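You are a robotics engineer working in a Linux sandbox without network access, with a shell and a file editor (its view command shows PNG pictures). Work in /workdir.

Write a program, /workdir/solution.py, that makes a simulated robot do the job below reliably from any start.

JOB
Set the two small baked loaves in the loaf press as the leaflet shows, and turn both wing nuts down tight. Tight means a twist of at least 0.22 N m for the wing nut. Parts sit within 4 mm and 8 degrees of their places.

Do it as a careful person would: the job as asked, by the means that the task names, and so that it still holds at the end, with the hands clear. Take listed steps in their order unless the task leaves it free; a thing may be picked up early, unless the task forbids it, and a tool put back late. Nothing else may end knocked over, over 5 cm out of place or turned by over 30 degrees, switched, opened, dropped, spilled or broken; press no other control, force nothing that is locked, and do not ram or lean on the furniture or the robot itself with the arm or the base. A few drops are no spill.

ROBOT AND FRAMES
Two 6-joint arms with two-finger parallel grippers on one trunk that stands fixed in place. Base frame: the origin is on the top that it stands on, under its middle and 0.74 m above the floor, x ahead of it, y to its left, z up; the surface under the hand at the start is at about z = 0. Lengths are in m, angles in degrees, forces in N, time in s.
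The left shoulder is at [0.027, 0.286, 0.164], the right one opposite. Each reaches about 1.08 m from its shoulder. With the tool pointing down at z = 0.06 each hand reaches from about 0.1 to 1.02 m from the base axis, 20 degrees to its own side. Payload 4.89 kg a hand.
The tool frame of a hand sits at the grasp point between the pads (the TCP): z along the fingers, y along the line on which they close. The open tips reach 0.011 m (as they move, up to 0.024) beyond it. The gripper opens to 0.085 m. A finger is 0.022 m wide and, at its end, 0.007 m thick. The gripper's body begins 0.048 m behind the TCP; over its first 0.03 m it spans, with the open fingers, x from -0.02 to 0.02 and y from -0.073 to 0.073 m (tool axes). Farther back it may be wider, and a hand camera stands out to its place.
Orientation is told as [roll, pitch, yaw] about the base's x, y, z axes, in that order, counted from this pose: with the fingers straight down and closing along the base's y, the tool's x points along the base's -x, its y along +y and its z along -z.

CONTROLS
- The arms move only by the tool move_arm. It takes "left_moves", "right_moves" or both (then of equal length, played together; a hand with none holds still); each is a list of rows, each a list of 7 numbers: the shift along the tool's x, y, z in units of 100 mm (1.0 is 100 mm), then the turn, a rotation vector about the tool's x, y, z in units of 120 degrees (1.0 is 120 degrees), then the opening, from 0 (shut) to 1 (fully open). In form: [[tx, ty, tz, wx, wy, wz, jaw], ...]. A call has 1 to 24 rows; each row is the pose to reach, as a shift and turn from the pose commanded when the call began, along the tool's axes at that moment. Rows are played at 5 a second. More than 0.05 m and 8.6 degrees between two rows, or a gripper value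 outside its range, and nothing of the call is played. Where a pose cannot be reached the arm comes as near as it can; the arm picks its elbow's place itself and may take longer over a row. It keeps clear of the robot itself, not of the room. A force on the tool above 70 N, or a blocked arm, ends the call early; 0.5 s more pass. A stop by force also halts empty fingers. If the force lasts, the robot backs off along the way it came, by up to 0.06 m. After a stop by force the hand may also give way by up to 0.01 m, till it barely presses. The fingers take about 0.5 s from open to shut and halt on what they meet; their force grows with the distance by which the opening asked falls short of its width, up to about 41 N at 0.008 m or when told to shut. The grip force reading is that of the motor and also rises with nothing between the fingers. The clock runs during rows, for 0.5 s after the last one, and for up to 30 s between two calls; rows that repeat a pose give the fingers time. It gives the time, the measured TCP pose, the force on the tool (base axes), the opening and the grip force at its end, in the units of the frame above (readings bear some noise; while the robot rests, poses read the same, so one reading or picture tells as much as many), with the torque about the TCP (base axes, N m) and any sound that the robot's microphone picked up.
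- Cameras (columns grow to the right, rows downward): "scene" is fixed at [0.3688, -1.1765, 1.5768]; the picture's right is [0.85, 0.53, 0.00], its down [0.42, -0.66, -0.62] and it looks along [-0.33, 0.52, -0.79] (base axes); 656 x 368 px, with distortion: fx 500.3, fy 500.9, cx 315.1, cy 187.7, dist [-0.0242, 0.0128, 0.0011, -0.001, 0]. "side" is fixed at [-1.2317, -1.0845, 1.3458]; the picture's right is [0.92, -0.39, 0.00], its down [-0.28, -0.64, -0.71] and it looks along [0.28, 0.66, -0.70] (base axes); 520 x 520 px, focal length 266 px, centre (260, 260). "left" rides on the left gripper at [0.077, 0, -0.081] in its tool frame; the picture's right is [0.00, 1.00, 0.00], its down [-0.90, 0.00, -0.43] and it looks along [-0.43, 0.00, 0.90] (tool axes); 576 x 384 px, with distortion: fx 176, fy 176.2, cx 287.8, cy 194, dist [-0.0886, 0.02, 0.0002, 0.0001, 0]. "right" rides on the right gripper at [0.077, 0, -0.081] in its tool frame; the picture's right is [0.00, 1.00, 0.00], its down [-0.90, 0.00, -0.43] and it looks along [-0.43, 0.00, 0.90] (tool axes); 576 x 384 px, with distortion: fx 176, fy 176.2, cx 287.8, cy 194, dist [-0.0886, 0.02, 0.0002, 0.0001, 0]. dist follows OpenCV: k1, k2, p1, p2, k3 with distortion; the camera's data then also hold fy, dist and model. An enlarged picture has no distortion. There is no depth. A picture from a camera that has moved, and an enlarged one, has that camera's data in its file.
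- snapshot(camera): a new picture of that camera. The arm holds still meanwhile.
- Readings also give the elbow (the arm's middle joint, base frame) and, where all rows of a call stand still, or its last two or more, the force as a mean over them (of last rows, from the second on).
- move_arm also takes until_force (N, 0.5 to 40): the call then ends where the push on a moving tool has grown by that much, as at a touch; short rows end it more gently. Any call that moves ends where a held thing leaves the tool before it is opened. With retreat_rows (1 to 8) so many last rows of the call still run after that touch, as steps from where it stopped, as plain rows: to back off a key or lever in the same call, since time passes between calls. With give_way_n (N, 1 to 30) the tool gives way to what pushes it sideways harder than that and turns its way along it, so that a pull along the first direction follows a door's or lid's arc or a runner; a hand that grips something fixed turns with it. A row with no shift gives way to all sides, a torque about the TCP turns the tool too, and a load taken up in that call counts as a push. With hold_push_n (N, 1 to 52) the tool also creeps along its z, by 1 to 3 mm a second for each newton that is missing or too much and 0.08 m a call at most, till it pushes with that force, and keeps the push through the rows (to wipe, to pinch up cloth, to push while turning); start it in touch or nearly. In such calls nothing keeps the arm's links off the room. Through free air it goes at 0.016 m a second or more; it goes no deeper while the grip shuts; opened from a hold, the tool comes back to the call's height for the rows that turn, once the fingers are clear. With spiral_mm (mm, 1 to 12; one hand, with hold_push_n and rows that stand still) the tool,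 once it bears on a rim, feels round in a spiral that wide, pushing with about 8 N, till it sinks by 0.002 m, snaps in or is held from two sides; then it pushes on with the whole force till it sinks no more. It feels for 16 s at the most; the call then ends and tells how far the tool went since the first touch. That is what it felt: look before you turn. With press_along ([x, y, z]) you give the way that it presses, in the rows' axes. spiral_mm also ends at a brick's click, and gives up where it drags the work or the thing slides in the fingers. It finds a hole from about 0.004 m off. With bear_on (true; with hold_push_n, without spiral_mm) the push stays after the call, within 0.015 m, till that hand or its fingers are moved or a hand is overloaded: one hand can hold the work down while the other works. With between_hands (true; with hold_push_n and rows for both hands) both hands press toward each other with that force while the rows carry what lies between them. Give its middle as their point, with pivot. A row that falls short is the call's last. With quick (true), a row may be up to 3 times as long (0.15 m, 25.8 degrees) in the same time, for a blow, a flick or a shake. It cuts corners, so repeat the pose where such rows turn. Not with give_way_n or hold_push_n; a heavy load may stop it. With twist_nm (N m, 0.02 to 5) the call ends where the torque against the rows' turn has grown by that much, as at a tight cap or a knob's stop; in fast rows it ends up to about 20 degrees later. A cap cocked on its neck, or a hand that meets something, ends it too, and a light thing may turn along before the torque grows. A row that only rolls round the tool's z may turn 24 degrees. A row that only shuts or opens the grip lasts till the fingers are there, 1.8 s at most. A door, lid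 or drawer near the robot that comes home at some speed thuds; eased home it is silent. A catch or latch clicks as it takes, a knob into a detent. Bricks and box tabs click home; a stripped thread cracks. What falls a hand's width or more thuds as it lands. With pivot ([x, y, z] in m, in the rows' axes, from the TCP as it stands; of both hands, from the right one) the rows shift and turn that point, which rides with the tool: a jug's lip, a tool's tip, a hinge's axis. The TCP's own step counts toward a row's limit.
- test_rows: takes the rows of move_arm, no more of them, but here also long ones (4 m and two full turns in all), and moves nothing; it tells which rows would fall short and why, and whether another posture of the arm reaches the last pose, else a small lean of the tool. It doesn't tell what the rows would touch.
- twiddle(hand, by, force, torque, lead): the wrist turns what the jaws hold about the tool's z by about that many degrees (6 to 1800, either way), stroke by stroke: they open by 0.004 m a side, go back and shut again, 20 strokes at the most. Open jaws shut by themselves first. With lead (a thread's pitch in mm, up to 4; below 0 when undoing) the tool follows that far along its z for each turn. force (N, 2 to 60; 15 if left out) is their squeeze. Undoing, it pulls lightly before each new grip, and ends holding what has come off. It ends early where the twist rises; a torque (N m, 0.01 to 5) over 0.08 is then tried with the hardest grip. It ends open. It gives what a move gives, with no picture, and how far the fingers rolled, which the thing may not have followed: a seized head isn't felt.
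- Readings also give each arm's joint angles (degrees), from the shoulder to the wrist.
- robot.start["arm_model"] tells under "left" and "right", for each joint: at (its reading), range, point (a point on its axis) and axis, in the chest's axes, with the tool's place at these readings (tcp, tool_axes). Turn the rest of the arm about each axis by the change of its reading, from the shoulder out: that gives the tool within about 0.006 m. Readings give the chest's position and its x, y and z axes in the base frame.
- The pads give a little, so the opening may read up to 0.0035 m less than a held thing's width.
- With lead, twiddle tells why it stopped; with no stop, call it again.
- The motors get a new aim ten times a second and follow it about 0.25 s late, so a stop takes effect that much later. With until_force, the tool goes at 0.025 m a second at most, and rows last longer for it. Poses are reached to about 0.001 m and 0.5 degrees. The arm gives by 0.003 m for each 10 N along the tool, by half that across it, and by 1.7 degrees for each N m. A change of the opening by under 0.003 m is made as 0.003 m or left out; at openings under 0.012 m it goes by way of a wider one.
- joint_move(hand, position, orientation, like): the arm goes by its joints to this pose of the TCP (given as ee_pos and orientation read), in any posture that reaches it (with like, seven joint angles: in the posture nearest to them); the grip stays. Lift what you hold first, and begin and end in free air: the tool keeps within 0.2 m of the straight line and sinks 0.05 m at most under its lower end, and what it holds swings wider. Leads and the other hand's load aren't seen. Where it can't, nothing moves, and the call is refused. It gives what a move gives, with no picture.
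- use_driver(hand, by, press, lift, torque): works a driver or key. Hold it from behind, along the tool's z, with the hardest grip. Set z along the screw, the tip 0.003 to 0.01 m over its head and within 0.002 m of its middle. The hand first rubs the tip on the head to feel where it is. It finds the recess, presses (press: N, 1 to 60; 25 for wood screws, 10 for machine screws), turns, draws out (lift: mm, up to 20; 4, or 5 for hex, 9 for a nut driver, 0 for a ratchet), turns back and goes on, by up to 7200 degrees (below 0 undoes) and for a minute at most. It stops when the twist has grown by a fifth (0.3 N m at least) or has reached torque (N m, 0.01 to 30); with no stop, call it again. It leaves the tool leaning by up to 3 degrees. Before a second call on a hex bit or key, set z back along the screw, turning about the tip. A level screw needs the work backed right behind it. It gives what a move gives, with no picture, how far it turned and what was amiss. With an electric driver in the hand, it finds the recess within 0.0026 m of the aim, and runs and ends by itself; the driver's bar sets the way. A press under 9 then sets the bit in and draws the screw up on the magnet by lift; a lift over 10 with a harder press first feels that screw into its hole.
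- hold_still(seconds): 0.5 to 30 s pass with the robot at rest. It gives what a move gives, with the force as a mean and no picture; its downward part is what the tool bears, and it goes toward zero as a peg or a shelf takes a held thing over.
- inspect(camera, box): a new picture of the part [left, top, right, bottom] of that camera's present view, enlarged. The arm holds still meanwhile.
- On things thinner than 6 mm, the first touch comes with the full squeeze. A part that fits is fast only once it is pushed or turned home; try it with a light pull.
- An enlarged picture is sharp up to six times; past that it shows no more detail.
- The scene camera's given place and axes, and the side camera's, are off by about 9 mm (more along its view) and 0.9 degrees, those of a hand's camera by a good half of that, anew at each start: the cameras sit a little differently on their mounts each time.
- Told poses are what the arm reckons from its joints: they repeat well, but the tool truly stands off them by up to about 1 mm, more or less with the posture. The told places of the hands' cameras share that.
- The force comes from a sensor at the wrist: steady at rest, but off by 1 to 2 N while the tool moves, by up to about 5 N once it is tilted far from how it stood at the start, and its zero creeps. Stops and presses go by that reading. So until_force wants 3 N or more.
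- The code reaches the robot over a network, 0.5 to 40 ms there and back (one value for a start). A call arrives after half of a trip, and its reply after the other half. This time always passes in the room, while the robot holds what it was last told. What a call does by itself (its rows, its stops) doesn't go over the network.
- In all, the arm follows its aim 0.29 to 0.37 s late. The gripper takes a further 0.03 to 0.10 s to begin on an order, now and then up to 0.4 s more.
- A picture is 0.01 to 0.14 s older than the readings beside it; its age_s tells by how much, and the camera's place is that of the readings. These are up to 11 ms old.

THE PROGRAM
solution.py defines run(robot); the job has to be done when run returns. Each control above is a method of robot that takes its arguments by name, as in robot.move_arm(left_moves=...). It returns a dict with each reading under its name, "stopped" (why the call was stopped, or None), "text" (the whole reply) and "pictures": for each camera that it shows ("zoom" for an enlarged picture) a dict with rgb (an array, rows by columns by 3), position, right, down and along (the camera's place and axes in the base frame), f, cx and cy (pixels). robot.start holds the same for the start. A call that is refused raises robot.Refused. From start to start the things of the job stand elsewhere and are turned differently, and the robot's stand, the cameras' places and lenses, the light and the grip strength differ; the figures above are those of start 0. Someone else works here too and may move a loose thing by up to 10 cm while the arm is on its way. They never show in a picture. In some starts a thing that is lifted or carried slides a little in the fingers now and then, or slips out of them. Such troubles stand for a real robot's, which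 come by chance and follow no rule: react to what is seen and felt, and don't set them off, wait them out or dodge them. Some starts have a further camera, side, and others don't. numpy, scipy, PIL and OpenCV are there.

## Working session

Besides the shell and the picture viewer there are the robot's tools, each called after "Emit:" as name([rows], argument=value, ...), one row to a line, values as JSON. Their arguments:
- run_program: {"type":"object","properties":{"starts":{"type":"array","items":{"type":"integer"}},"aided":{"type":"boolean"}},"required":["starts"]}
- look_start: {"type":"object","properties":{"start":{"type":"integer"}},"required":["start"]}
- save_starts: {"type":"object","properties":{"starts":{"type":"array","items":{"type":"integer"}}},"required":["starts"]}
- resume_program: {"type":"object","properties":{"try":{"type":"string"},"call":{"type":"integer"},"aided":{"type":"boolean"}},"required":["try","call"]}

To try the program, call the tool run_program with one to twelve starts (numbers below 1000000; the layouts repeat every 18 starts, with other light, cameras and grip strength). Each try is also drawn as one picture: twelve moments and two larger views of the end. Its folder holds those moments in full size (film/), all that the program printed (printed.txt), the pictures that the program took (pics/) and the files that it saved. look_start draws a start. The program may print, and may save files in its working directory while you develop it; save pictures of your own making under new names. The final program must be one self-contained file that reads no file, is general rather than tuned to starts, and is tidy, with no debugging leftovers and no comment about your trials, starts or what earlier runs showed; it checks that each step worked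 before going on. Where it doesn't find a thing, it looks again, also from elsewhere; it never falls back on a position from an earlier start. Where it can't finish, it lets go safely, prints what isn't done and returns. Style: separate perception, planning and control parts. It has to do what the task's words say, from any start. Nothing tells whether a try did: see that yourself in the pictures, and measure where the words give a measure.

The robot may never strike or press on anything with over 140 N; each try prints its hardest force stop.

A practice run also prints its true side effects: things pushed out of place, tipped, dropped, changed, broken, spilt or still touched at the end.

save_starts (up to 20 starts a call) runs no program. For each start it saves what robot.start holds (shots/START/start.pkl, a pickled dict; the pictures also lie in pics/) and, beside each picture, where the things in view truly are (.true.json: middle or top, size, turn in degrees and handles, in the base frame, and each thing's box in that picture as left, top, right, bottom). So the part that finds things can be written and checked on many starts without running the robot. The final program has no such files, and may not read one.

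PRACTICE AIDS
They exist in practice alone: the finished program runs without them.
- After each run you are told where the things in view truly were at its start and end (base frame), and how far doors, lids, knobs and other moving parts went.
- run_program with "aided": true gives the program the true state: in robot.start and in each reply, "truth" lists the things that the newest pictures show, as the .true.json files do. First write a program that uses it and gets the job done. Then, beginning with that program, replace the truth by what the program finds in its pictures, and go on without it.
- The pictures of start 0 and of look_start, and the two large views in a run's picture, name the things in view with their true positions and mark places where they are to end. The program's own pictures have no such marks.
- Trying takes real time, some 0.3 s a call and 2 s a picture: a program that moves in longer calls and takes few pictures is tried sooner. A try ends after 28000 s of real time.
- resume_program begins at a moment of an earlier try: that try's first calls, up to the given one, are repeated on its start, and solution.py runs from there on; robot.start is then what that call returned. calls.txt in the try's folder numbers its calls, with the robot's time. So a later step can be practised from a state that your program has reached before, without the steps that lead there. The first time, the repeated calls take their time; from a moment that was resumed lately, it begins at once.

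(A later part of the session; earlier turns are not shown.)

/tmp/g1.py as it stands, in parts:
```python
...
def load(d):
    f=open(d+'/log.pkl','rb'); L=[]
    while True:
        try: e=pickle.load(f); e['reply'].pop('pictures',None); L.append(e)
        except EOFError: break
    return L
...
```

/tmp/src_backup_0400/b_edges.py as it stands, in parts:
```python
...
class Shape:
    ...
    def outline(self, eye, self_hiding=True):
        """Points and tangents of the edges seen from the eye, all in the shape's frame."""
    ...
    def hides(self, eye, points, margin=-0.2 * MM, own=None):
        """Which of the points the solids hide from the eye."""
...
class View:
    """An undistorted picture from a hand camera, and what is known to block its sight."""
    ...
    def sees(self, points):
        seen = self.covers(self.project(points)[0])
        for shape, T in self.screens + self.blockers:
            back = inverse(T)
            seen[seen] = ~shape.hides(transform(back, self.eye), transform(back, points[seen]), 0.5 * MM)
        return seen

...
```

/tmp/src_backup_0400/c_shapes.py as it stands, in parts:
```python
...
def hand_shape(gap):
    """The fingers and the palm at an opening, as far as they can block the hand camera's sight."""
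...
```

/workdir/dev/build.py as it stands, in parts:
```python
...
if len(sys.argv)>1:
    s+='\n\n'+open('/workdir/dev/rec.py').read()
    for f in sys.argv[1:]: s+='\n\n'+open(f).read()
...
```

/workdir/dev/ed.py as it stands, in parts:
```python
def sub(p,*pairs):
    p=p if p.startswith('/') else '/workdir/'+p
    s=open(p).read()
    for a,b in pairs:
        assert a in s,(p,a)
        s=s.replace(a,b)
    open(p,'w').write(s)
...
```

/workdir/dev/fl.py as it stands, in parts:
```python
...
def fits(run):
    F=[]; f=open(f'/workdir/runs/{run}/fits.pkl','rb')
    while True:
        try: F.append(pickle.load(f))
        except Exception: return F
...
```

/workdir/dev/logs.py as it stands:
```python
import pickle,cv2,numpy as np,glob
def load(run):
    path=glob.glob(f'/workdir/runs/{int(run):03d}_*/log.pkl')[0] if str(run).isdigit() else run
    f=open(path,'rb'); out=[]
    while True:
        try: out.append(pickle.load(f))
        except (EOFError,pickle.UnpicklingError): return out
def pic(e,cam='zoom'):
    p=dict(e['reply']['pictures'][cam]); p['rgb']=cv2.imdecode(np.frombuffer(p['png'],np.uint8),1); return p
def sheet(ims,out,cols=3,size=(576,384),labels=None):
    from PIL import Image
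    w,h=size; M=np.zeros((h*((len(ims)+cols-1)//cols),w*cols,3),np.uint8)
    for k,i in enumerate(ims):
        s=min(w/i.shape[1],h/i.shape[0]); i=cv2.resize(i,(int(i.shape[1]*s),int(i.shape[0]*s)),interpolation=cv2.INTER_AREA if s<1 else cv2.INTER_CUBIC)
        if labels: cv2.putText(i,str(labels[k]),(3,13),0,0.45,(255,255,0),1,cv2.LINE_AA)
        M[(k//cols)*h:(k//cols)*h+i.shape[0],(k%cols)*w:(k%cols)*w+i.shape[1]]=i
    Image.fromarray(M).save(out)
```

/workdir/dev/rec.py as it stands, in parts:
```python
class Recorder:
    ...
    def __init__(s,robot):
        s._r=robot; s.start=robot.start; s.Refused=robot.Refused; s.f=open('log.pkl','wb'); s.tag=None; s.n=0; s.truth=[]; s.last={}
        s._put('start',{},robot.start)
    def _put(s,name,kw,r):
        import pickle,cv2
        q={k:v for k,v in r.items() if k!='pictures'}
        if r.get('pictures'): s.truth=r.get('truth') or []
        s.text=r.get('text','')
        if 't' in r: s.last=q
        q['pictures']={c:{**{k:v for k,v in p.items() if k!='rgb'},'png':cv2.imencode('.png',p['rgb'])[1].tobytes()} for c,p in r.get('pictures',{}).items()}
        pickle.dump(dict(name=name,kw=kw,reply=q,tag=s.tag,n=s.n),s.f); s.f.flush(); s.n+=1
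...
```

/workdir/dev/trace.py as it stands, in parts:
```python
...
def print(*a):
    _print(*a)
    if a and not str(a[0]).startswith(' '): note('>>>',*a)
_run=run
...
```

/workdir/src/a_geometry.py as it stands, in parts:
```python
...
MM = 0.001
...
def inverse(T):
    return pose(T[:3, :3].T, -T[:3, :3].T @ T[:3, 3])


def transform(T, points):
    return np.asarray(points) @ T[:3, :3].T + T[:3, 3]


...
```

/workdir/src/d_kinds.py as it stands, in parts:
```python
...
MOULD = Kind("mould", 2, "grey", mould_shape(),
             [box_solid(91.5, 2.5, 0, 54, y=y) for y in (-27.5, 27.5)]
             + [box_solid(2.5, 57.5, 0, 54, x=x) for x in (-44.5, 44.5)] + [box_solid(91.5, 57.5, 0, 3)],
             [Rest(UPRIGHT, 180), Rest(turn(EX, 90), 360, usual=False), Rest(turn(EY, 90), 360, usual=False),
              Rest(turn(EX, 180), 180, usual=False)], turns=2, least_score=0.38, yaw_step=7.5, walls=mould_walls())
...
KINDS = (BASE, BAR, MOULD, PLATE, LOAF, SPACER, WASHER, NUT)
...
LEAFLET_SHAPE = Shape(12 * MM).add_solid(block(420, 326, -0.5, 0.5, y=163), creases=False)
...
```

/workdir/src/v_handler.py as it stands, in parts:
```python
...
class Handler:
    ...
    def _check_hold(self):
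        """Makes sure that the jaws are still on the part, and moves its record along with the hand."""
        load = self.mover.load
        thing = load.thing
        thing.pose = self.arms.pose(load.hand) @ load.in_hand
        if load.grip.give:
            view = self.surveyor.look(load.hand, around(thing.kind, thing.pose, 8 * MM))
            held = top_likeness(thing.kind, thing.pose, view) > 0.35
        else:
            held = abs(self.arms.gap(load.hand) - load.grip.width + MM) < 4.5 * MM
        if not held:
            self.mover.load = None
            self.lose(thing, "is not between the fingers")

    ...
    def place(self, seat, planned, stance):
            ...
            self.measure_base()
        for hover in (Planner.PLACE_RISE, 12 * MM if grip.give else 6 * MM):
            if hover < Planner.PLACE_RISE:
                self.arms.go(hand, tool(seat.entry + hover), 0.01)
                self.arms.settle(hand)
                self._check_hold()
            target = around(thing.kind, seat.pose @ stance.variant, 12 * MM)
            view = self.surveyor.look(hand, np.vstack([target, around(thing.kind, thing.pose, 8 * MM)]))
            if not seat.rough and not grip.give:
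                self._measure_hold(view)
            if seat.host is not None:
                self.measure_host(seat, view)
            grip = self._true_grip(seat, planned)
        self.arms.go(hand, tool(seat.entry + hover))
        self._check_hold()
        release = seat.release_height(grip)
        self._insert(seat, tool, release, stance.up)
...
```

```bash
cd /workdir && sed -n 1,112p src/b_edges.py; sed -n 186,310p src/b_edges.py; python3 dev/pics.py 027_start69 114 138 162 -n
```

```text
# ======================================================================================
# Perception: pictures, and fitting a known shape to their edges
# ======================================================================================

PLAIN_GREEN = (-0.19, -0.29)
HUE_SPREAD = 0.05
MATERIALS = {  # the range of each material's hue, counted from the hue of the green board
    "green": ((-0.01, -0.02), (0.02, 0.02)),
    "blue": ((-0.03, 0.39), (0.08, 0.32)),
    "grey": ((0.18, 0.25), (0.25, 0.15)),
    "crust": ((0.43, 0.13), (0.64, -0.06)),
    "wood": ((0.34, 0.04), (0.54, -0.38)),
}


class Shape:
    """A rigid thing as a union of convex solids, with sample points along its edges."""

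    def __init__(self, spacing):
        self.spacing = spacing
        self.solids, self.pieces = [], []  # the face planes and the corners of each solid
        self.samples = np.zeros((0, 15))  # point, tangent, two face normals, crease, rounding, solid

    def add_edge(self, a, b, normal_1, normal_2, crease=True, rounding=0.0, solid=-1):
        count = max(1, round(np.linalg.norm(b - a) / self.spacing))
        rest = np.r_[unit(b - a), normal_1, normal_2, crease, rounding, solid]
        points = a + (b - a) * ((np.arange(count) + 0.5) / count)[:, None]
        self.samples = np.vstack([self.samples, np.c_[points, np.tile(rest, (count, 1))]])

    def add_solid(self, corners, rounding=0.0, creases=True, edges=True):
        """Adds the hull of the corners, grown by the rounding radius."""
        corners = np.asarray(corners, float)
        hull = ConvexHull(corners)
        normals = hull.equations[:, :3]
        for i, neighbours in enumerate(hull.neighbors if edges else ()):
            for j in neighbours[neighbours > i]:
                bend = angle(normals[i], normals[j])
                if bend > 0.5:
                    a, b = corners[np.intersect1d(hull.simplices[i], hull.simplices[j])]
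                    self.add_edge(a, b, normals[i], normals[j], creases and bend > 35, rounding, len(self.solids))
        self.solids.append(np.unique(np.round(hull.equations - [0, 0, 0, 0.7 * rounding], 6), axis=0))
        self.pieces.append(corners + 0.8 * rounding * np.sign(corners - corners.mean(0)))
        return self

    @property
    def corners(self):
        return np.vstack(self.pieces)

    def add_loop(self, points, normal):
        """Adds a closed line drawn on a face, such as the mouth of a hole."""
        for a, b in zip(points, np.roll(points, -1, 0)):
            self.add_edge(a, b, normal, normal)
        return self

    def outline(self, eye, self_hiding=True):
        """Points and tangents of the edges seen from the eye, all in the shape's frame."""
        s = self.samples
        sight = eye - s[:, :3]
        front_1, front_2 = (s[:, 6:9] * sight).sum(1) > 0, (s[:, 9:12] * sight).sum(1) > 0
        seen = (front_1 != front_2) | (front_1 & front_2 & (s[:, 12] > 0))
        s, sight, rim = s[seen], sight[seen], (front_1 != front_2)[seen]
        outward = unit(s[:, 6:9] + s[:, 9:12])
        across = unit(np.cross(s[:, 3:6], sight))
        across *= np.sign((across * outward).sum(1))[:, None]
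        points = s[:, :3] + s[:, 13:14] * np.where(rim[:, None], across, outward)
        if self_hiding and len(self.solids) > 1:
            free = ~self.hides(eye, points, own=s[:, 14])
            points, s = points[free], s[free]
        return points, s[:, 3:6]

    def hides(self, eye, points, margin=-0.2 * MM, own=None):
        """Which of the points the solids hide from the eye."""
        hidden = np.zeros(len(points), bool)
        for index, planes in enumerate(self.solids):
            outside = planes[:, :3] @ eye + planes[:, 3] - margin
            rate = (points - eye) @ planes[:, :3].T
            with np.errstate(divide="ignore", invalid="ignore"):
                crossing = -outside / rate
            enter = np.where(rate < 0, crossing, 0).max(1)
            leave = np.where(rate >= 0, crossing, 1).min(1)
            hit = np.maximum(enter, 0) < np.minimum(leave, 1)
            hidden |= hit if own is None else hit & (own != index)
        return hidden


class View:
    """An undistorted picture from a hand camera, and what is known to block its sight."""

    def __init__(self, rgb, f, centre, tool, mount, filled=None):
        self.rgb, self.f, self.centre = rgb, f, np.array(centre)
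        self.tool, self.camera = tool, tool @ mount
        self.size = np.array(rgb.shape[1::-1])
        self.filled = np.pad(np.ones(self.size[::-1] - 6, bool), 3) if filled is None else filled
        self.screens = []   # (shape, pose) of what stands in front of all else: the hand, the leaflet
        self.blockers = []  # (shape, pose) of other things that may hide a part
        self.green = np.array(PLAIN_GREEN)  # the board's hue as this camera shows it
        self._blurred, self._materials, self._open = {}, None, None

    @property
    def eye(self):
        return self.camera[:3, 3]

    def project(self, points):
        """Pixel places and depths of points of the base frame."""
        local = (np.asarray(points) - self.eye) @ self.camera[:3, :3]
        depth = np.maximum(local[..., 2], 1e-3)
        return self.centre + self.f * local[..., :2] / depth[..., None], depth

    def covers(self, pixels):
        columns, rows = np.moveaxis(np.clip(np.rint(pixels), 0, self.size - 1).astype(int), -1, 0)
        total += share[..., None] * cv2.warpAffine(view.rgb, warp, size, flags=cv2.INTER_CUBIC, borderMode=cv2.BORDER_REPLICATE)
        weight += share
    rgb = (total / np.maximum(weight, 1e-6)[..., None]).astype(np.uint8)
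    tool = views[0].tool
    return View(rgb, f, -low, tool, inverse(tool) @ views[0].camera, ndimage.binary_erosion(weight > 0, iterations=3))


def sample(image, pixels):
    pixels = pixels.astype(np.float32)
    return cv2.remap(image, pixels[..., 0], pixels[..., 1], cv2.INTER_LINEAR, borderMode=cv2.BORDER_REPLICATE)


class EdgeMatch:
    """For each visible edge point of a shape, the strongest picture edges across it."""
    KEPT = 4
    HALF_STRENGTH = 0.06

    def __init__(self, view, shape, T, reach):
        local, tangents = shape.outline(transform(inverse(T), view.eye))
        points = transform(T, local)
        seen = view.sees(points)
        self.view, self.local, self.possible = view, local[seen], len(local)
        self.count = len(self.local)
        if self.count == 0:
            return
        self.pixels, depth, self.normals = view.image_normals(points[seen], tangents[seen] @ T[:3, :3].T)
        self.scale = depth / view.f
        span = max(reach / np.median(self.scale), 4.0)
        step = max(0.75, span / 16)
        offsets = np.arange(-round(span / step) - 2, round(span / step) + 3) * step
        image = view.blurred(step)
        line = self.pixels[:, None] + offsets[:, None] * self.normals[:, None]
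        along = (self.normals[:, ::-1] * [1, -1])[:, None] * max(1.5, 1.5 * step)
        profile = sum(sample(image, line + k * along) for k in (-1, 0, 1)) / 3
        slope = (profile[:, 2:] - profile[:, :-2]) / profile.mean(1, keepdims=True)
        grey = slope.mean(2, keepdims=True)
        strength = np.sqrt(grey[..., 0] ** 2 + 3 * ((slope - grey) ** 2).sum(2))
        before, peak, after = strength[:, :-2], strength[:, 1:-1], strength[:, 2:]
        height = peak - 0.7 * np.percentile(strength, 35, axis=1)[:, None]
        height = np.where((peak > before) & (peak >= after), np.maximum(height, 0), 0)
        place = offsets[2:-2] + step * 0.5 * (before - after) / np.minimum(before - 2 * peak + after, -1e-9)
        best = np.argsort(-height, 1)[:, :self.KEPT]
        height = np.take_along_axis(height, best, 1)
        self.places = np.where(height > 0, np.take_along_axis(place, best, 1), 0)
        self.weights = height ** 2 / (height ** 2 + self.HALF_STRENGTH ** 2) * np.sqrt(height / (height[:, :1] + 1e-9))

    def pull(self, T, width):
        """Per point: the gap to the likeliest edge in metres, its weight, and the way to close it."""
        points = transform(T, self.local)
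        pixels, _ = self.view.project(points)
        gaps = (self.places - ((pixels - self.pixels) * self.normals).sum(1)[:, None]) * self.scale[:, None]
        width = np.maximum(width, 0.8 * self.scale)[:, None]
        likely = self.weights * np.exp(-0.5 * (gaps / width) ** 2)
        total = likely.sum(1) + 1e-12
        lean = ((pixels - self.view.centre) * self.normals).sum(1) / self.view.f
        way = np.c_[self.normals, -lean] @ self.view.camera[:3, :3].T
        return points, (likely * gaps).sum(1) / total, total / (total + 0.15), way, likely.max(1)


@dataclass
class Fit:
    pose: np.ndarray
    score: float  # share of the visible edge points that lie on a picture edge
    seen: float   # share of the edge points that are in sight


EDGE_NOISE = 0.5 * MM


def belief(shift_spread, turn_spread, axes=None):
    """Weights that hold a fit near its guess; the spreads count along the given axes."""
    axes = np.eye(3) if axes is None else axes[:3, :3]
    weights = np.zeros((6, 6))
    weights[:3, :3] = axes @ np.diag(np.ones(3) / np.square(shift_spread)) @ axes.T
    weights[3:, 3:] = axes @ np.diag(np.ones(3) / np.radians(turn_spread) ** 2) @ axes.T
    return weights


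def fit_shape(shape, guess, views, reach=4 * MM, hold=None, finest=0.35 * MM):
    """Refines a pose, coarse to fine, until the shape's edges lie on the pictures' edges."""
    hold = belief(0.02, 20) if hold is None else hold
    T, width = guess, reach / 2
    for last in itertools.count():
        matches = [EdgeMatch(view, shape, T, 2.5 * width + 0.5 * MM) for view in views]
        possible = sum(m.possible for m in matches)
        matches = [m for m in matches if m.count]
        if sum(m.count for m in matches) < 8:
            return Fit(T, 0.0, 0.0)
        for _ in range(4):
            normal, right = hold.copy(), hold @ difference(guess, T)
            for match in matches:
                points, gaps, weights, way, _ = match.pull(T, width)
                rows = np.c_[way, np.cross(points - T[:3, 3], way)]
                weighted = rows.T * weights / max(EDGE_NOISE, 0.5 * width) ** 2
                normal += weighted @ rows
                right += weighted @ gaps
            T = nudged(T, np.linalg.solve(normal, right))
        if width <= finest:
            support = np.concatenate([m.pull(T, 1.5 * finest)[4] for m in matches])
            return Fit(T, float(support.mean()), len(support) / possible)
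        width = max(finest, width * 0.55)


def calibrated_mount(told, mount, views, shape, guess, hold):
    """Adjusts a camera's mount and a landmark's pose until all views agree. Also tells how well the worst one does."""
    T = guess
    for width in MM * np.array([8, 6, 5, 3, 2, 1.2, 0.8, 0.5, 0.4, 0.4]):
        normal, support = block_diag(belief(8 * MM, 0.8), hold), []
        right = normal @ np.r_[difference(told, mount), difference(guess, T)]
        for view in views:
            view.remount(mount)
            match = EdgeMatch(view, shape, T, 2.5 * width + 0.5 * MM)
            if match.count:
                points, gaps, weights, way, found = match.pull(T, width)
                tool_axes = view.tool[:3, :3]
                rows = np.c_[-way @ tool_axes, -np.cross(points - view.eye, way) @ tool_axes, way, np.cross(points - T[:3, 3], way)]
                weighted = rows.T * weights / max(EDGE_NOISE, 0.5 * width) ** 2
                normal += weighted @ rows
                right += weighted @ gaps
                support.append(found.mean())
        step = np.linalg.solve(normal, right)
        mount, T = nudged(mount, step[:6]), nudged(T, step[6:])
    return mount, min(support, default=0.0)
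```

View /tmp/s.png

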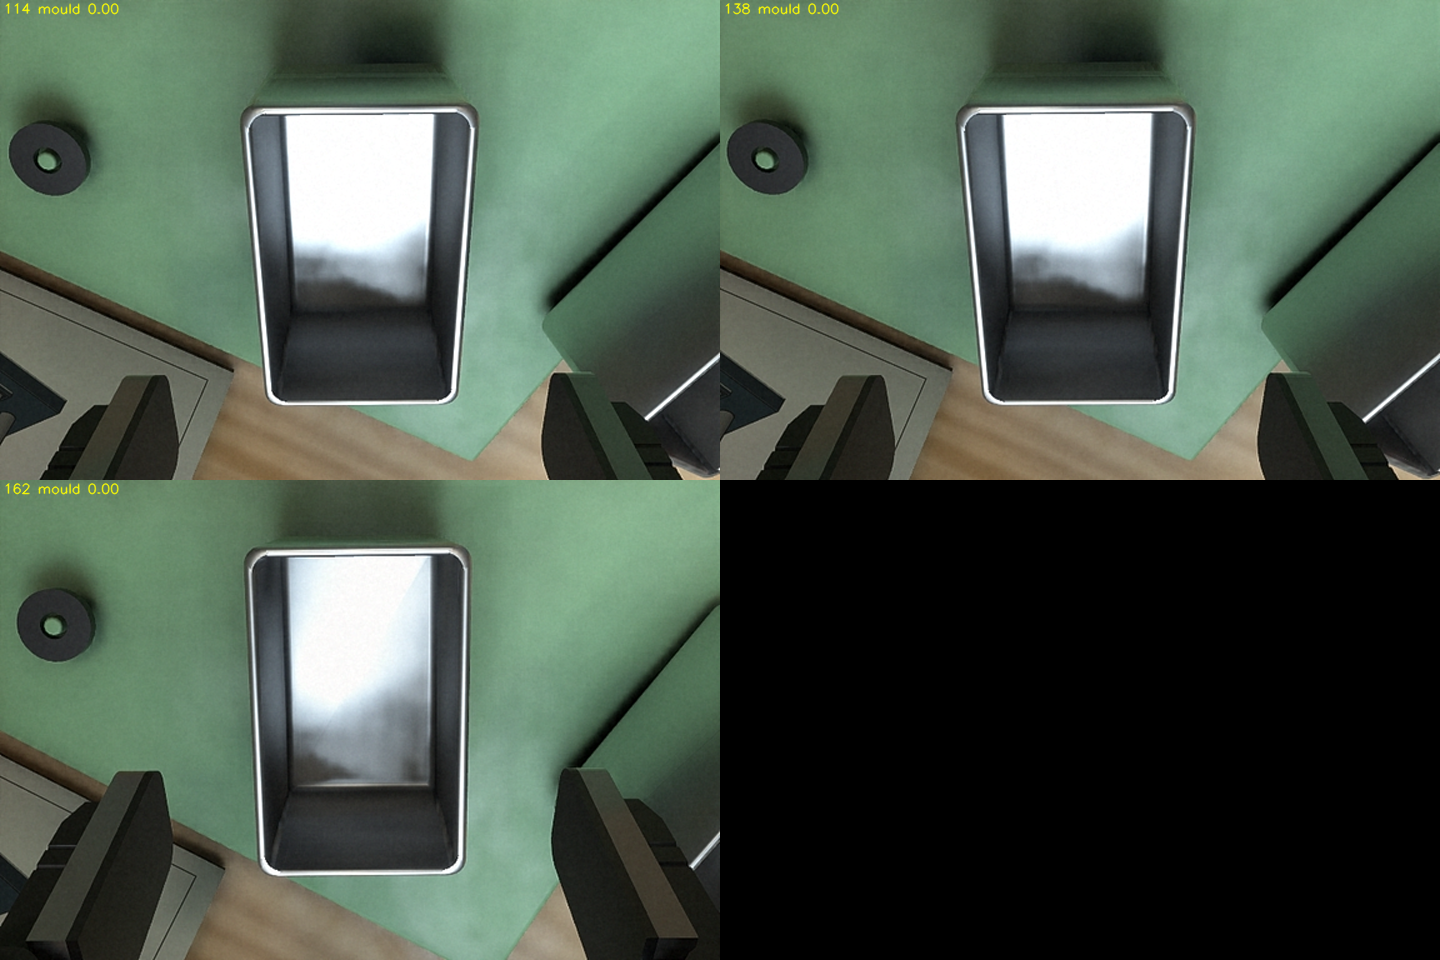

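```bash
cd /workdir && cat > /tmp/v1.py <<'E'
exec(open('/workdir/dev/dv.py').read())
import pickle
run='027_start69'; L=load(f'/workdir/runs/{run}/log.pkl'); F=[]; f=open(f'/workdir/runs/{run}/fits.pkl','rb')
while True:
    try: F.append(pickle.load(f))
    except Exception: break
KN={k.name:k for k in KINDS}
q=[q for q in F if q['n']==114][0]
v=View(pic(L[114])['rgb'],q['f'],q['centre'],q['tool'],inverse(q['tool'])@q['cam'])
T=q['guess']; P=transform(T,MOULD.shape.outline(transform(inverse(T),v.eye))[0]); print(len(P),v.sees(P).mean(),v.eye,T)
for name,sh,S in [('leaf',LEAFLET_SHAPE,q['leaflet']),('hand',hand_shape(0.072),q['tool'])]+[(k,KN[k].walls or KN[k].shape,S) for k,S,me in q['things'] if not me]:
    b=inverse(S); print(name,S[:3,3].round(3),sh.hides(transform(b,v.eye),transform(b,P),0.5*MM).mean())
E
python3 /tmp/v1.py
```

```text
193 1.0 [0.3667 0.2386 0.2142] [[ 0.8631 -0.505  -0.0023  0.4368]
 [ 0.505   0.8631 -0.0014  0.2804]
 [ 0.0027  0.0001  1.      0.0121]
 [ 0.      0.      0.      1.    ]]
leaf [ 0.532  0.052 -0.   ] 0.0
hand [0.437 0.28  0.135] 0.0
base [0.25  0.025 0.012] 0.0
bar [0.397 0.045 0.012] 0.0
mould [0.437 0.28  0.066] 1.0
plate [ 0.556 -0.279  0.011] 0.0
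plate [ 0.396 -0.151  0.012] 0.0
loaf [ 0.385 -0.275  0.011] 0.0
loaf [ 0.2   -0.227  0.01 ] 0.0
spacer [0.28  0.252 0.012] 0.0
spacer [0.17  0.366 0.016] 0.0
washer [0.47  0.185 0.02 ] 0.0
washer [0.47 0.13 0.02] 0.0
wing nut [0.338 0.129 0.021] 0.0
wing nut [0.328 0.009 0.021] 0.0
```

```bash
cd /workdir && cat dev/logs.py && sed -n 20,140p src/a_geometry.py && cat > dev/dumpfind.py <<'E'
def _dump_find(s,things,views,region):
    import pickle
    V=[dict(png=cv2.imencode('.png',v.rgb)[1].tobytes(),f=v.f,centre=v.centre,tool=v.tool,camera=v.camera,filled=np.packbits(v.filled),green=v.green,
            screens=[(dict(sh.__dict__),T) for sh,T in v.screens]) for v in views]
    sc=s.scene; who=sys._getframe(2).f_code.co_name
    with open(_FINDS[0],'ab') as f:
        pickle.dump(dict(n=_R[0].n,who=who,views=V,region=region,board=sc.board,leaflet=sc.leaflet,pegs=[p.frame for p in sc.pegs],
            things=[(t.kind.name,t.pose,t.lost,t.placed,t in things) for t in sc.things],truths=list(_R[0].truths)[-(16 if who!='search' else 8) if who!='survey' else 0:]),f)
_FINDS=['finds.pkl']
wrap(Surveyor,'_find_lost',before=_dump_find)
E
python3 - <<'E'
exec(open('/workdir/dev/ed.py').read())
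sub('dev/rec.py',("s.truth=[]; s.last={}","s.truth=[]; s.last={}; s.truths=[]"),("if r.get('pictures'): s.truth=r.get('truth') or []","if r.get('pictures'): s.truth=r.get('truth') or []; s.truths.append(s.truth)"))
E
cat > dev/replay.py <<'E'
"""replay.py SRCDIR RUN...: replays logs through the code that made them, and dumps the finder's inputs to data/RUN.pkl"""
import sys,glob,os; sys.path.insert(0,'/workdir/dev')
from logs import *
for _f in sorted(glob.glob(sys.argv[1]+'/[a-z]_*.py')): exec(compile(open(_f).read(),_f,'exec'))
class Done(BaseException): pass
class Replay:
    class Refused(Exception): pass
    def __init__(s,L): s.L=L; s.n=0; s.truths=[]; s.start=s.get('start')
    def get(s,name):
        if s.n>=len(s.L) or s.L[s.n]['name']!=name: raise Done()
        e=s.L[s.n]; s.n+=1; r=dict(e['reply']); r['pictures']={c:pic(e,c) for c in r.get('pictures',{})}
        if r['pictures']: s.truths.append(r.get('truth') or [])
        return r
    def __getattr__(s,name): return lambda **k:s.get(name)
_R=[None]
def wrap(cls,name,before=None,after=None):
    f=getattr(cls,name)
    def g(self,*a,**k): before(self,*a,**k); return f(self,*a,**k)
    setattr(cls,name,g)
exec(open('/workdir/dev/dumpfind.py').read())
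os.makedirs('/workdir/data',exist_ok=True); _run=run
for name in sys.argv[2:]:
    L=load(f'/workdir/runs/{name}/log.pkl'); notes=open(f'/workdir/runs/{name}/notes.txt').read().split('\n')
    last=max(int(l.split('#')[1].split()[0]) for l in notes if 'SURVEYED' in l or '  found' in l)
    _FINDS[0]=f'/workdir/data/{name}.pkl'; open(_FINDS[0],'wb').close(); _R[0]=Replay(L[:last+1])
    try: _run(_R[0])
    except Done: pass
    print(name,_R[0].n,'of',last,flush=True)
E
mkdir -p /tmp/src027 && cp src/*.py /tmp/src027/ && sed -i 's/if not seat.rough and not grip.give:/if not seat.rough:/; s/view) > 0.35/view) > -0.4/' /tmp/src027/v_handler.py
(python3 dev/replay.py /tmp/src027 $(cd runs; ls -d 027_*) > /tmp/r1.txt 2>&1 &) ; (python3 dev/replay.py /tmp/src_backup_0400 $(cd runs; ls -d 017_*) > /tmp/r2.txt 2>&1 &) ; sleep 5; echo started
```

```text
import pickle,cv2,numpy as np,glob
def load(run):
    path=glob.glob(f'/workdir/runs/{int(run):03d}_*/log.pkl')[0] if str(run).isdigit() else run
    f=open(path,'rb'); out=[]
    while True:
        try: out.append(pickle.load(f))
        except (EOFError,pickle.UnpicklingError): return out
def pic(e,cam='zoom'):
    p=dict(e['reply']['pictures'][cam]); p['rgb']=cv2.imdecode(np.frombuffer(p['png'],np.uint8),1); return p
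def sheet(ims,out,cols=3,size=(576,384),labels=None):
    from PIL import Image
    w,h=size; M=np.zeros((h*((len(ims)+cols-1)//cols),w*cols,3),np.uint8)
    for k,i in enumerate(ims):
        s=min(w/i.shape[1],h/i.shape[0]); i=cv2.resize(i,(int(i.shape[1]*s),int(i.shape[0]*s)),interpolation=cv2.INTER_AREA if s<1 else cv2.INTER_CUBIC)
        if labels: cv2.putText(i,str(labels[k]),(3,13),0,0.45,(255,255,0),1,cv2.LINE_AA)
        M[(k//cols)*h:(k//cols)*h+i.shape[0],(k%cols)*w:(k%cols)*w+i.shape[1]]=i
    Image.fromarray(M).save(out)
DOWN = np.diag([-1.0, 1.0, -1.0, 1.0])  # the tool with its fingers straight down
FULL_OPENING = 0.085
ROW_STEP, ROW_TURN = 0.04, 8.0


def unit(v):
    v = np.asarray(v, float)
    return v / np.maximum(np.linalg.norm(v, axis=-1, keepdims=True), 1e-12)


def pose(rotation=None, position=(0, 0, 0)):
    T = np.eye(4)
    if rotation is not None:
        T[:3, :3] = rotation
    T[:3, 3] = position
    return T


def shift(x=0.0, y=0.0, z=0.0):
    return pose(None, (x, y, z))


def spin(vector):
    """Rotation matrix of a rotation vector in radians."""
    return cv2.Rodrigues(np.asarray(vector, float))[0]


def turn(axis, degrees):
    return pose(spin(unit(axis) * np.radians(degrees)))


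def rotation_vector(R):
    return Rotation.from_matrix(R[:3, :3]).as_rotvec()


def inverse(T):
    return pose(T[:3, :3].T, -T[:3, :3].T @ T[:3, 3])


def transform(T, points):
    return np.asarray(points) @ T[:3, :3].T + T[:3, 3]


def moved(T, offset):
    return pose(T[:3, :3], T[:3, 3] + offset)


def nudged(T, step):
    """The pose shifted by step[:3] and turned about its own origin by step[3:] (radians)."""
    return pose(spin(step[3:]) @ T[:3, :3], T[:3, 3] + step[:3])


def difference(A, B):
    """The step that nudges pose B onto pose A."""
    return np.r_[A[:3, 3] - B[:3, 3], rotation_vector(A[:3, :3] @ B[:3, :3].T)]


def distance(A, B):
    return float(np.linalg.norm(A[:3, 3] - B[:3, 3]))


def angle(a, b):
    return np.degrees(np.arccos(np.clip(unit(a) @ unit(b), -1, 1)))


def turn_between(A, B):
    return np.degrees(np.linalg.norm(difference(A, B)[3:]))


def aligning(a, b):
    """The smallest rotation that takes direction a to direction b."""
    axis = np.cross(unit(a), unit(b))
    if np.linalg.norm(axis) < 1e-9:
        axis = np.cross(a, EX + 0.3 * EY)
    return turn(axis, angle(a, b))


def heading(direction):
    return np.degrees(np.arctan2(direction[1], direction[0]))


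def unspun(T, like):
    """The pose turned about its own z until its x is nearest to that of another pose."""
    return T @ turn(EZ, heading(T[:3, :3].T @ like[:3, 0]))


def other(hand):
    return HANDS[hand == "left"]


def string_of_balls(first, last, radius, count):
    """Rows of x, y, z and radius: balls evenly spaced from one centre to another."""
    return np.c_[np.linspace(first, last, count), np.full(count, radius)]


def blend(A, B, shares):
    """Poses at the given shares of the straight way from A to B."""
    step = difference(B, A)
    return np.array([nudged(A, share * step) for share in shares])


class Solid:
    """A box with rounded upright edges, for keeping clear of; fully rounded it is a cylinder."""

    def __init__(self, frame, half, radius=0.0, margin=0.0):
        self.frame, self.half, self.radius, self.margin = frame, np.array(half, float), radius, margin
        extent = np.abs(frame[:3, :3]) @ self.half + margin
        self.low, self.high = frame[:3, 3] - extent, frame[:3, 3] + extent

    def at(self, T, margin=0.0):
        return Solid(T @ self.frame, self.half, self.radius, self.margin + margin)

    def distances(self, points):
        x, y, z = (np.abs((points - self.frame[:3, 3]) @ self.frame[:3, :3]) - self.half).T
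        x, y = x + self.radius, y + self.radius
        side = np.hypot(np.maximum(x, 0), np.maximum(y, 0)) + np.minimum(np.maximum(x, y), 0) - self.radius
        return np.hypot(np.maximum(side, 0), np.maximum(z, 0)) + np.minimum(np.maximum(side, z), 0) - self.margin
started
```

```bash
cd /workdir && sleep 560; cat /tmp/r1.txt /tmp/r2.txt | grep -v Setback; ls -la data
```

```text
027_start54 81 of 80
027_start56 81 of 80
027_start57 81 of 80
027_start58 82 of 81
027_start59 81 of 80
027_start62 135 of 134
027_start63 223 of 222
027_start66 117 of 116
027_start68 82 of 81
027_start69 321 of 320
027_start70 81 of 80
027_start71 81 of 80
017_start54 159 of 158
017_start55 470 of 469
017_start56 666 of 665
017_start57 81 of 80
017_start60 443 of 442
017_start62 376 of 375
017_start63 304 of 303
017_start64 657 of 656
017_start65 525 of 524
total 182128
drwxr-xr-x 2 agent agent     4096 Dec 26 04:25 .
drwxr-xr-x 9 agent agent     4096 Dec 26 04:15 ..
-rw-r--r-- 1 agent agent  8260962 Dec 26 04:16 017_start54.pkl
-rw-r--r-- 1 agent agent  9756772 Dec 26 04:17 017_start55.pkl
-rw-r--r-- 1 agent agent 15344792 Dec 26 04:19 017_start56.pkl
-rw-r--r-- 1 agent agent  4511963 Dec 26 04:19 017_start57.pkl
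-rw-r--r-- 1 agent agent 12111541 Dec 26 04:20 017_start60.pkl
-rw-r--r-- 1 agent agent 15010935 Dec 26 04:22 017_start62.pkl
-rw-r--r-- 1 agent agent  5967076 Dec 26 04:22 017_start63.pkl
-rw-r--r-- 1 agent agent 11120787 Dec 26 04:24 017_start64.pkl
-rw-r--r-- 1 agent agent  8971227 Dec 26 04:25 017_start65.pkl
-rw-r--r-- 1 agent agent  4572028 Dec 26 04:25 017_start66.pkl
-rw-r--r-- 1 agent agent  4334895 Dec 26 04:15 027_start54.pkl
-rw-r--r-- 1 agent agent  4712497 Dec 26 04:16 027_start56.pkl
-rw-r--r-- 1 agent agent  4511211 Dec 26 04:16 027_start57.pkl
-rw-r--r-- 1 agent agent  4772686 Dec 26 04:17 027_start58.pkl
-rw-r--r-- 1 agent agent  4598351 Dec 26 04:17 027_start59.pkl
-rw-r--r-- 1 agent agent  6642451 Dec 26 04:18 027_start62.pkl
-rw-r--r-- 1 agent agent 14324593 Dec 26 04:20 027_start63.pkl
-rw-r--r-- 1 agent agent  6309944 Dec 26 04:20 027_start66.pkl
-rw-r--r-- 1 agent agent  4424978 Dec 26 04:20 027_start68.pkl
-rw-r--r-- 1 agent agent 26241942 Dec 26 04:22 027_start69.pkl
-rw-r--r-- 1 agent agent  5147365 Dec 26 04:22 027_start70.pkl
-rw-r--r-- 1 agent agent  4792878 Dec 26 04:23 027_start71.pkl
```

```bash
cd /workdir && ls && wc -l src/* dev/* && cat /tmp/r2.txt | tail -5; ls -la data
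```

```text
data
dev
lst.py
pics
runs
shots
solution.py
src
start0
   136 src/a_geometry.py
   308 src/b_edges.py
    99 src/c_shapes.py
   121 src/d_kinds.py
   225 src/e_finder.py
    61 src/f_scene.py
   127 src/l_grips.py
    93 src/m_kinematics.py
   108 src/n_room.py
    33 src/o_paths.py
   248 src/p_planner.py
   149 src/s_arms.py
    50 src/t_mover.py
   142 src/u_surveyor.py
   216 src/v_handler.py
   122 src/w_screwing.py
   144 src/x_job.py
     8 dev/build.py
    10 dev/dumpfind.py
    73 dev/dv.py
    17 dev/e1.py
    10 dev/e10.py
    25 dev/e11.py
    19 dev/e12.py
    34 dev/e13.py
    30 dev/e2.py
    50 dev/e3.py
    45 dev/e4.py
    41 dev/e5.py
    32 dev/e6.py
    24 dev/e7.py
    19 dev/e8.py
    10 dev/e9.py
    10 dev/ed.py
    26 dev/fl.py
    23 dev/loaf.py
    17 dev/logs.py
    60 dev/mock.py
    16 dev/mont.py
    30 dev/mounts.pkl
    25 dev/pics.py
    17 dev/rec.py
    28 dev/replay.py
     8 dev/sb.py
   312 dev/scenes.pkl
    19 dev/stuck.py
    28 dev/sv.py
    52 dev/trace.py
     4 dev/upto4.py
     6 dev/why.py
    53 dev/xlib.py
  3563 total
Setback: a mould is not where it was.
Setback: a loaf is not between the fingers.
Setback: a loaf is not between the fingers.
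017_start66 342 of 341
017_start67 81 of 80
total 200408
drwxr-xr-x 2 agent agent     4096 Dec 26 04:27 .
drwxr-xr-x 9 agent agent     4096 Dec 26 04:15 ..
-rw-r--r-- 1 agent agent  8260962 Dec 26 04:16 017_start54.pkl
-rw-r--r-- 1 agent agent  9756772 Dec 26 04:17 017_start55.pkl
-rw-r--r-- 1 agent agent 15344792 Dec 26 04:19 017_start56.pkl
-rw-r--r-- 1 agent agent  4511963 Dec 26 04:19 017_start57.pkl
-rw-r--r-- 1 agent agent 12111541 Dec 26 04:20 017_start60.pkl
-rw-r--r-- 1 agent agent 15010935 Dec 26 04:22 017_start62.pkl
-rw-r--r-- 1 agent agent  5967076 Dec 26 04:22 017_start63.pkl
-rw-r--r-- 1 agent agent 11120787 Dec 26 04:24 017_start64.pkl
-rw-r--r-- 1 agent agent  8971227 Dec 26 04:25 017_start65.pkl
-rw-r--r-- 1 agent agent 14180936 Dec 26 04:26 017_start66.pkl
-rw-r--r-- 1 agent agent  4680018 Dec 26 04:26 017_start67.pkl
-rw-r--r-- 1 agent agent  4426945 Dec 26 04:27 017_start68.pkl
-rw-r--r-- 1 agent agent  4334895 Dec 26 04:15 027_start54.pkl
-rw-r--r-- 1 agent agent  4712497 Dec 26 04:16 027_start56.pkl
-rw-r--r-- 1 agent agent  4511211 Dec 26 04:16 027_start57.pkl
-rw-r--r-- 1 agent agent  4772686 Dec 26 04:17 027_start58.pkl
-rw-r--r-- 1 agent agent  4598351 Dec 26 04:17 027_start59.pkl
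-rw-r--r-- 1 agent agent  6642451 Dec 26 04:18 027_start62.pkl
-rw-r--r-- 1 agent agent 14324593 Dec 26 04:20 027_start63.pkl
-rw-r--r-- 1 agent agent  6309944 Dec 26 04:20 027_start66.pkl
-rw-r--r-- 1 agent agent  4424978 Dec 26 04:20 027_start68.pkl
-rw-r--r-- 1 agent agent 26241942 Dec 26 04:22 027_start69.pkl
-rw-r--r-- 1 agent agent  5147365 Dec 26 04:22 027_start70.pkl
-rw-r--r-- 1 agent agent  4792878 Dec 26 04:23 027_start71.pkl
```

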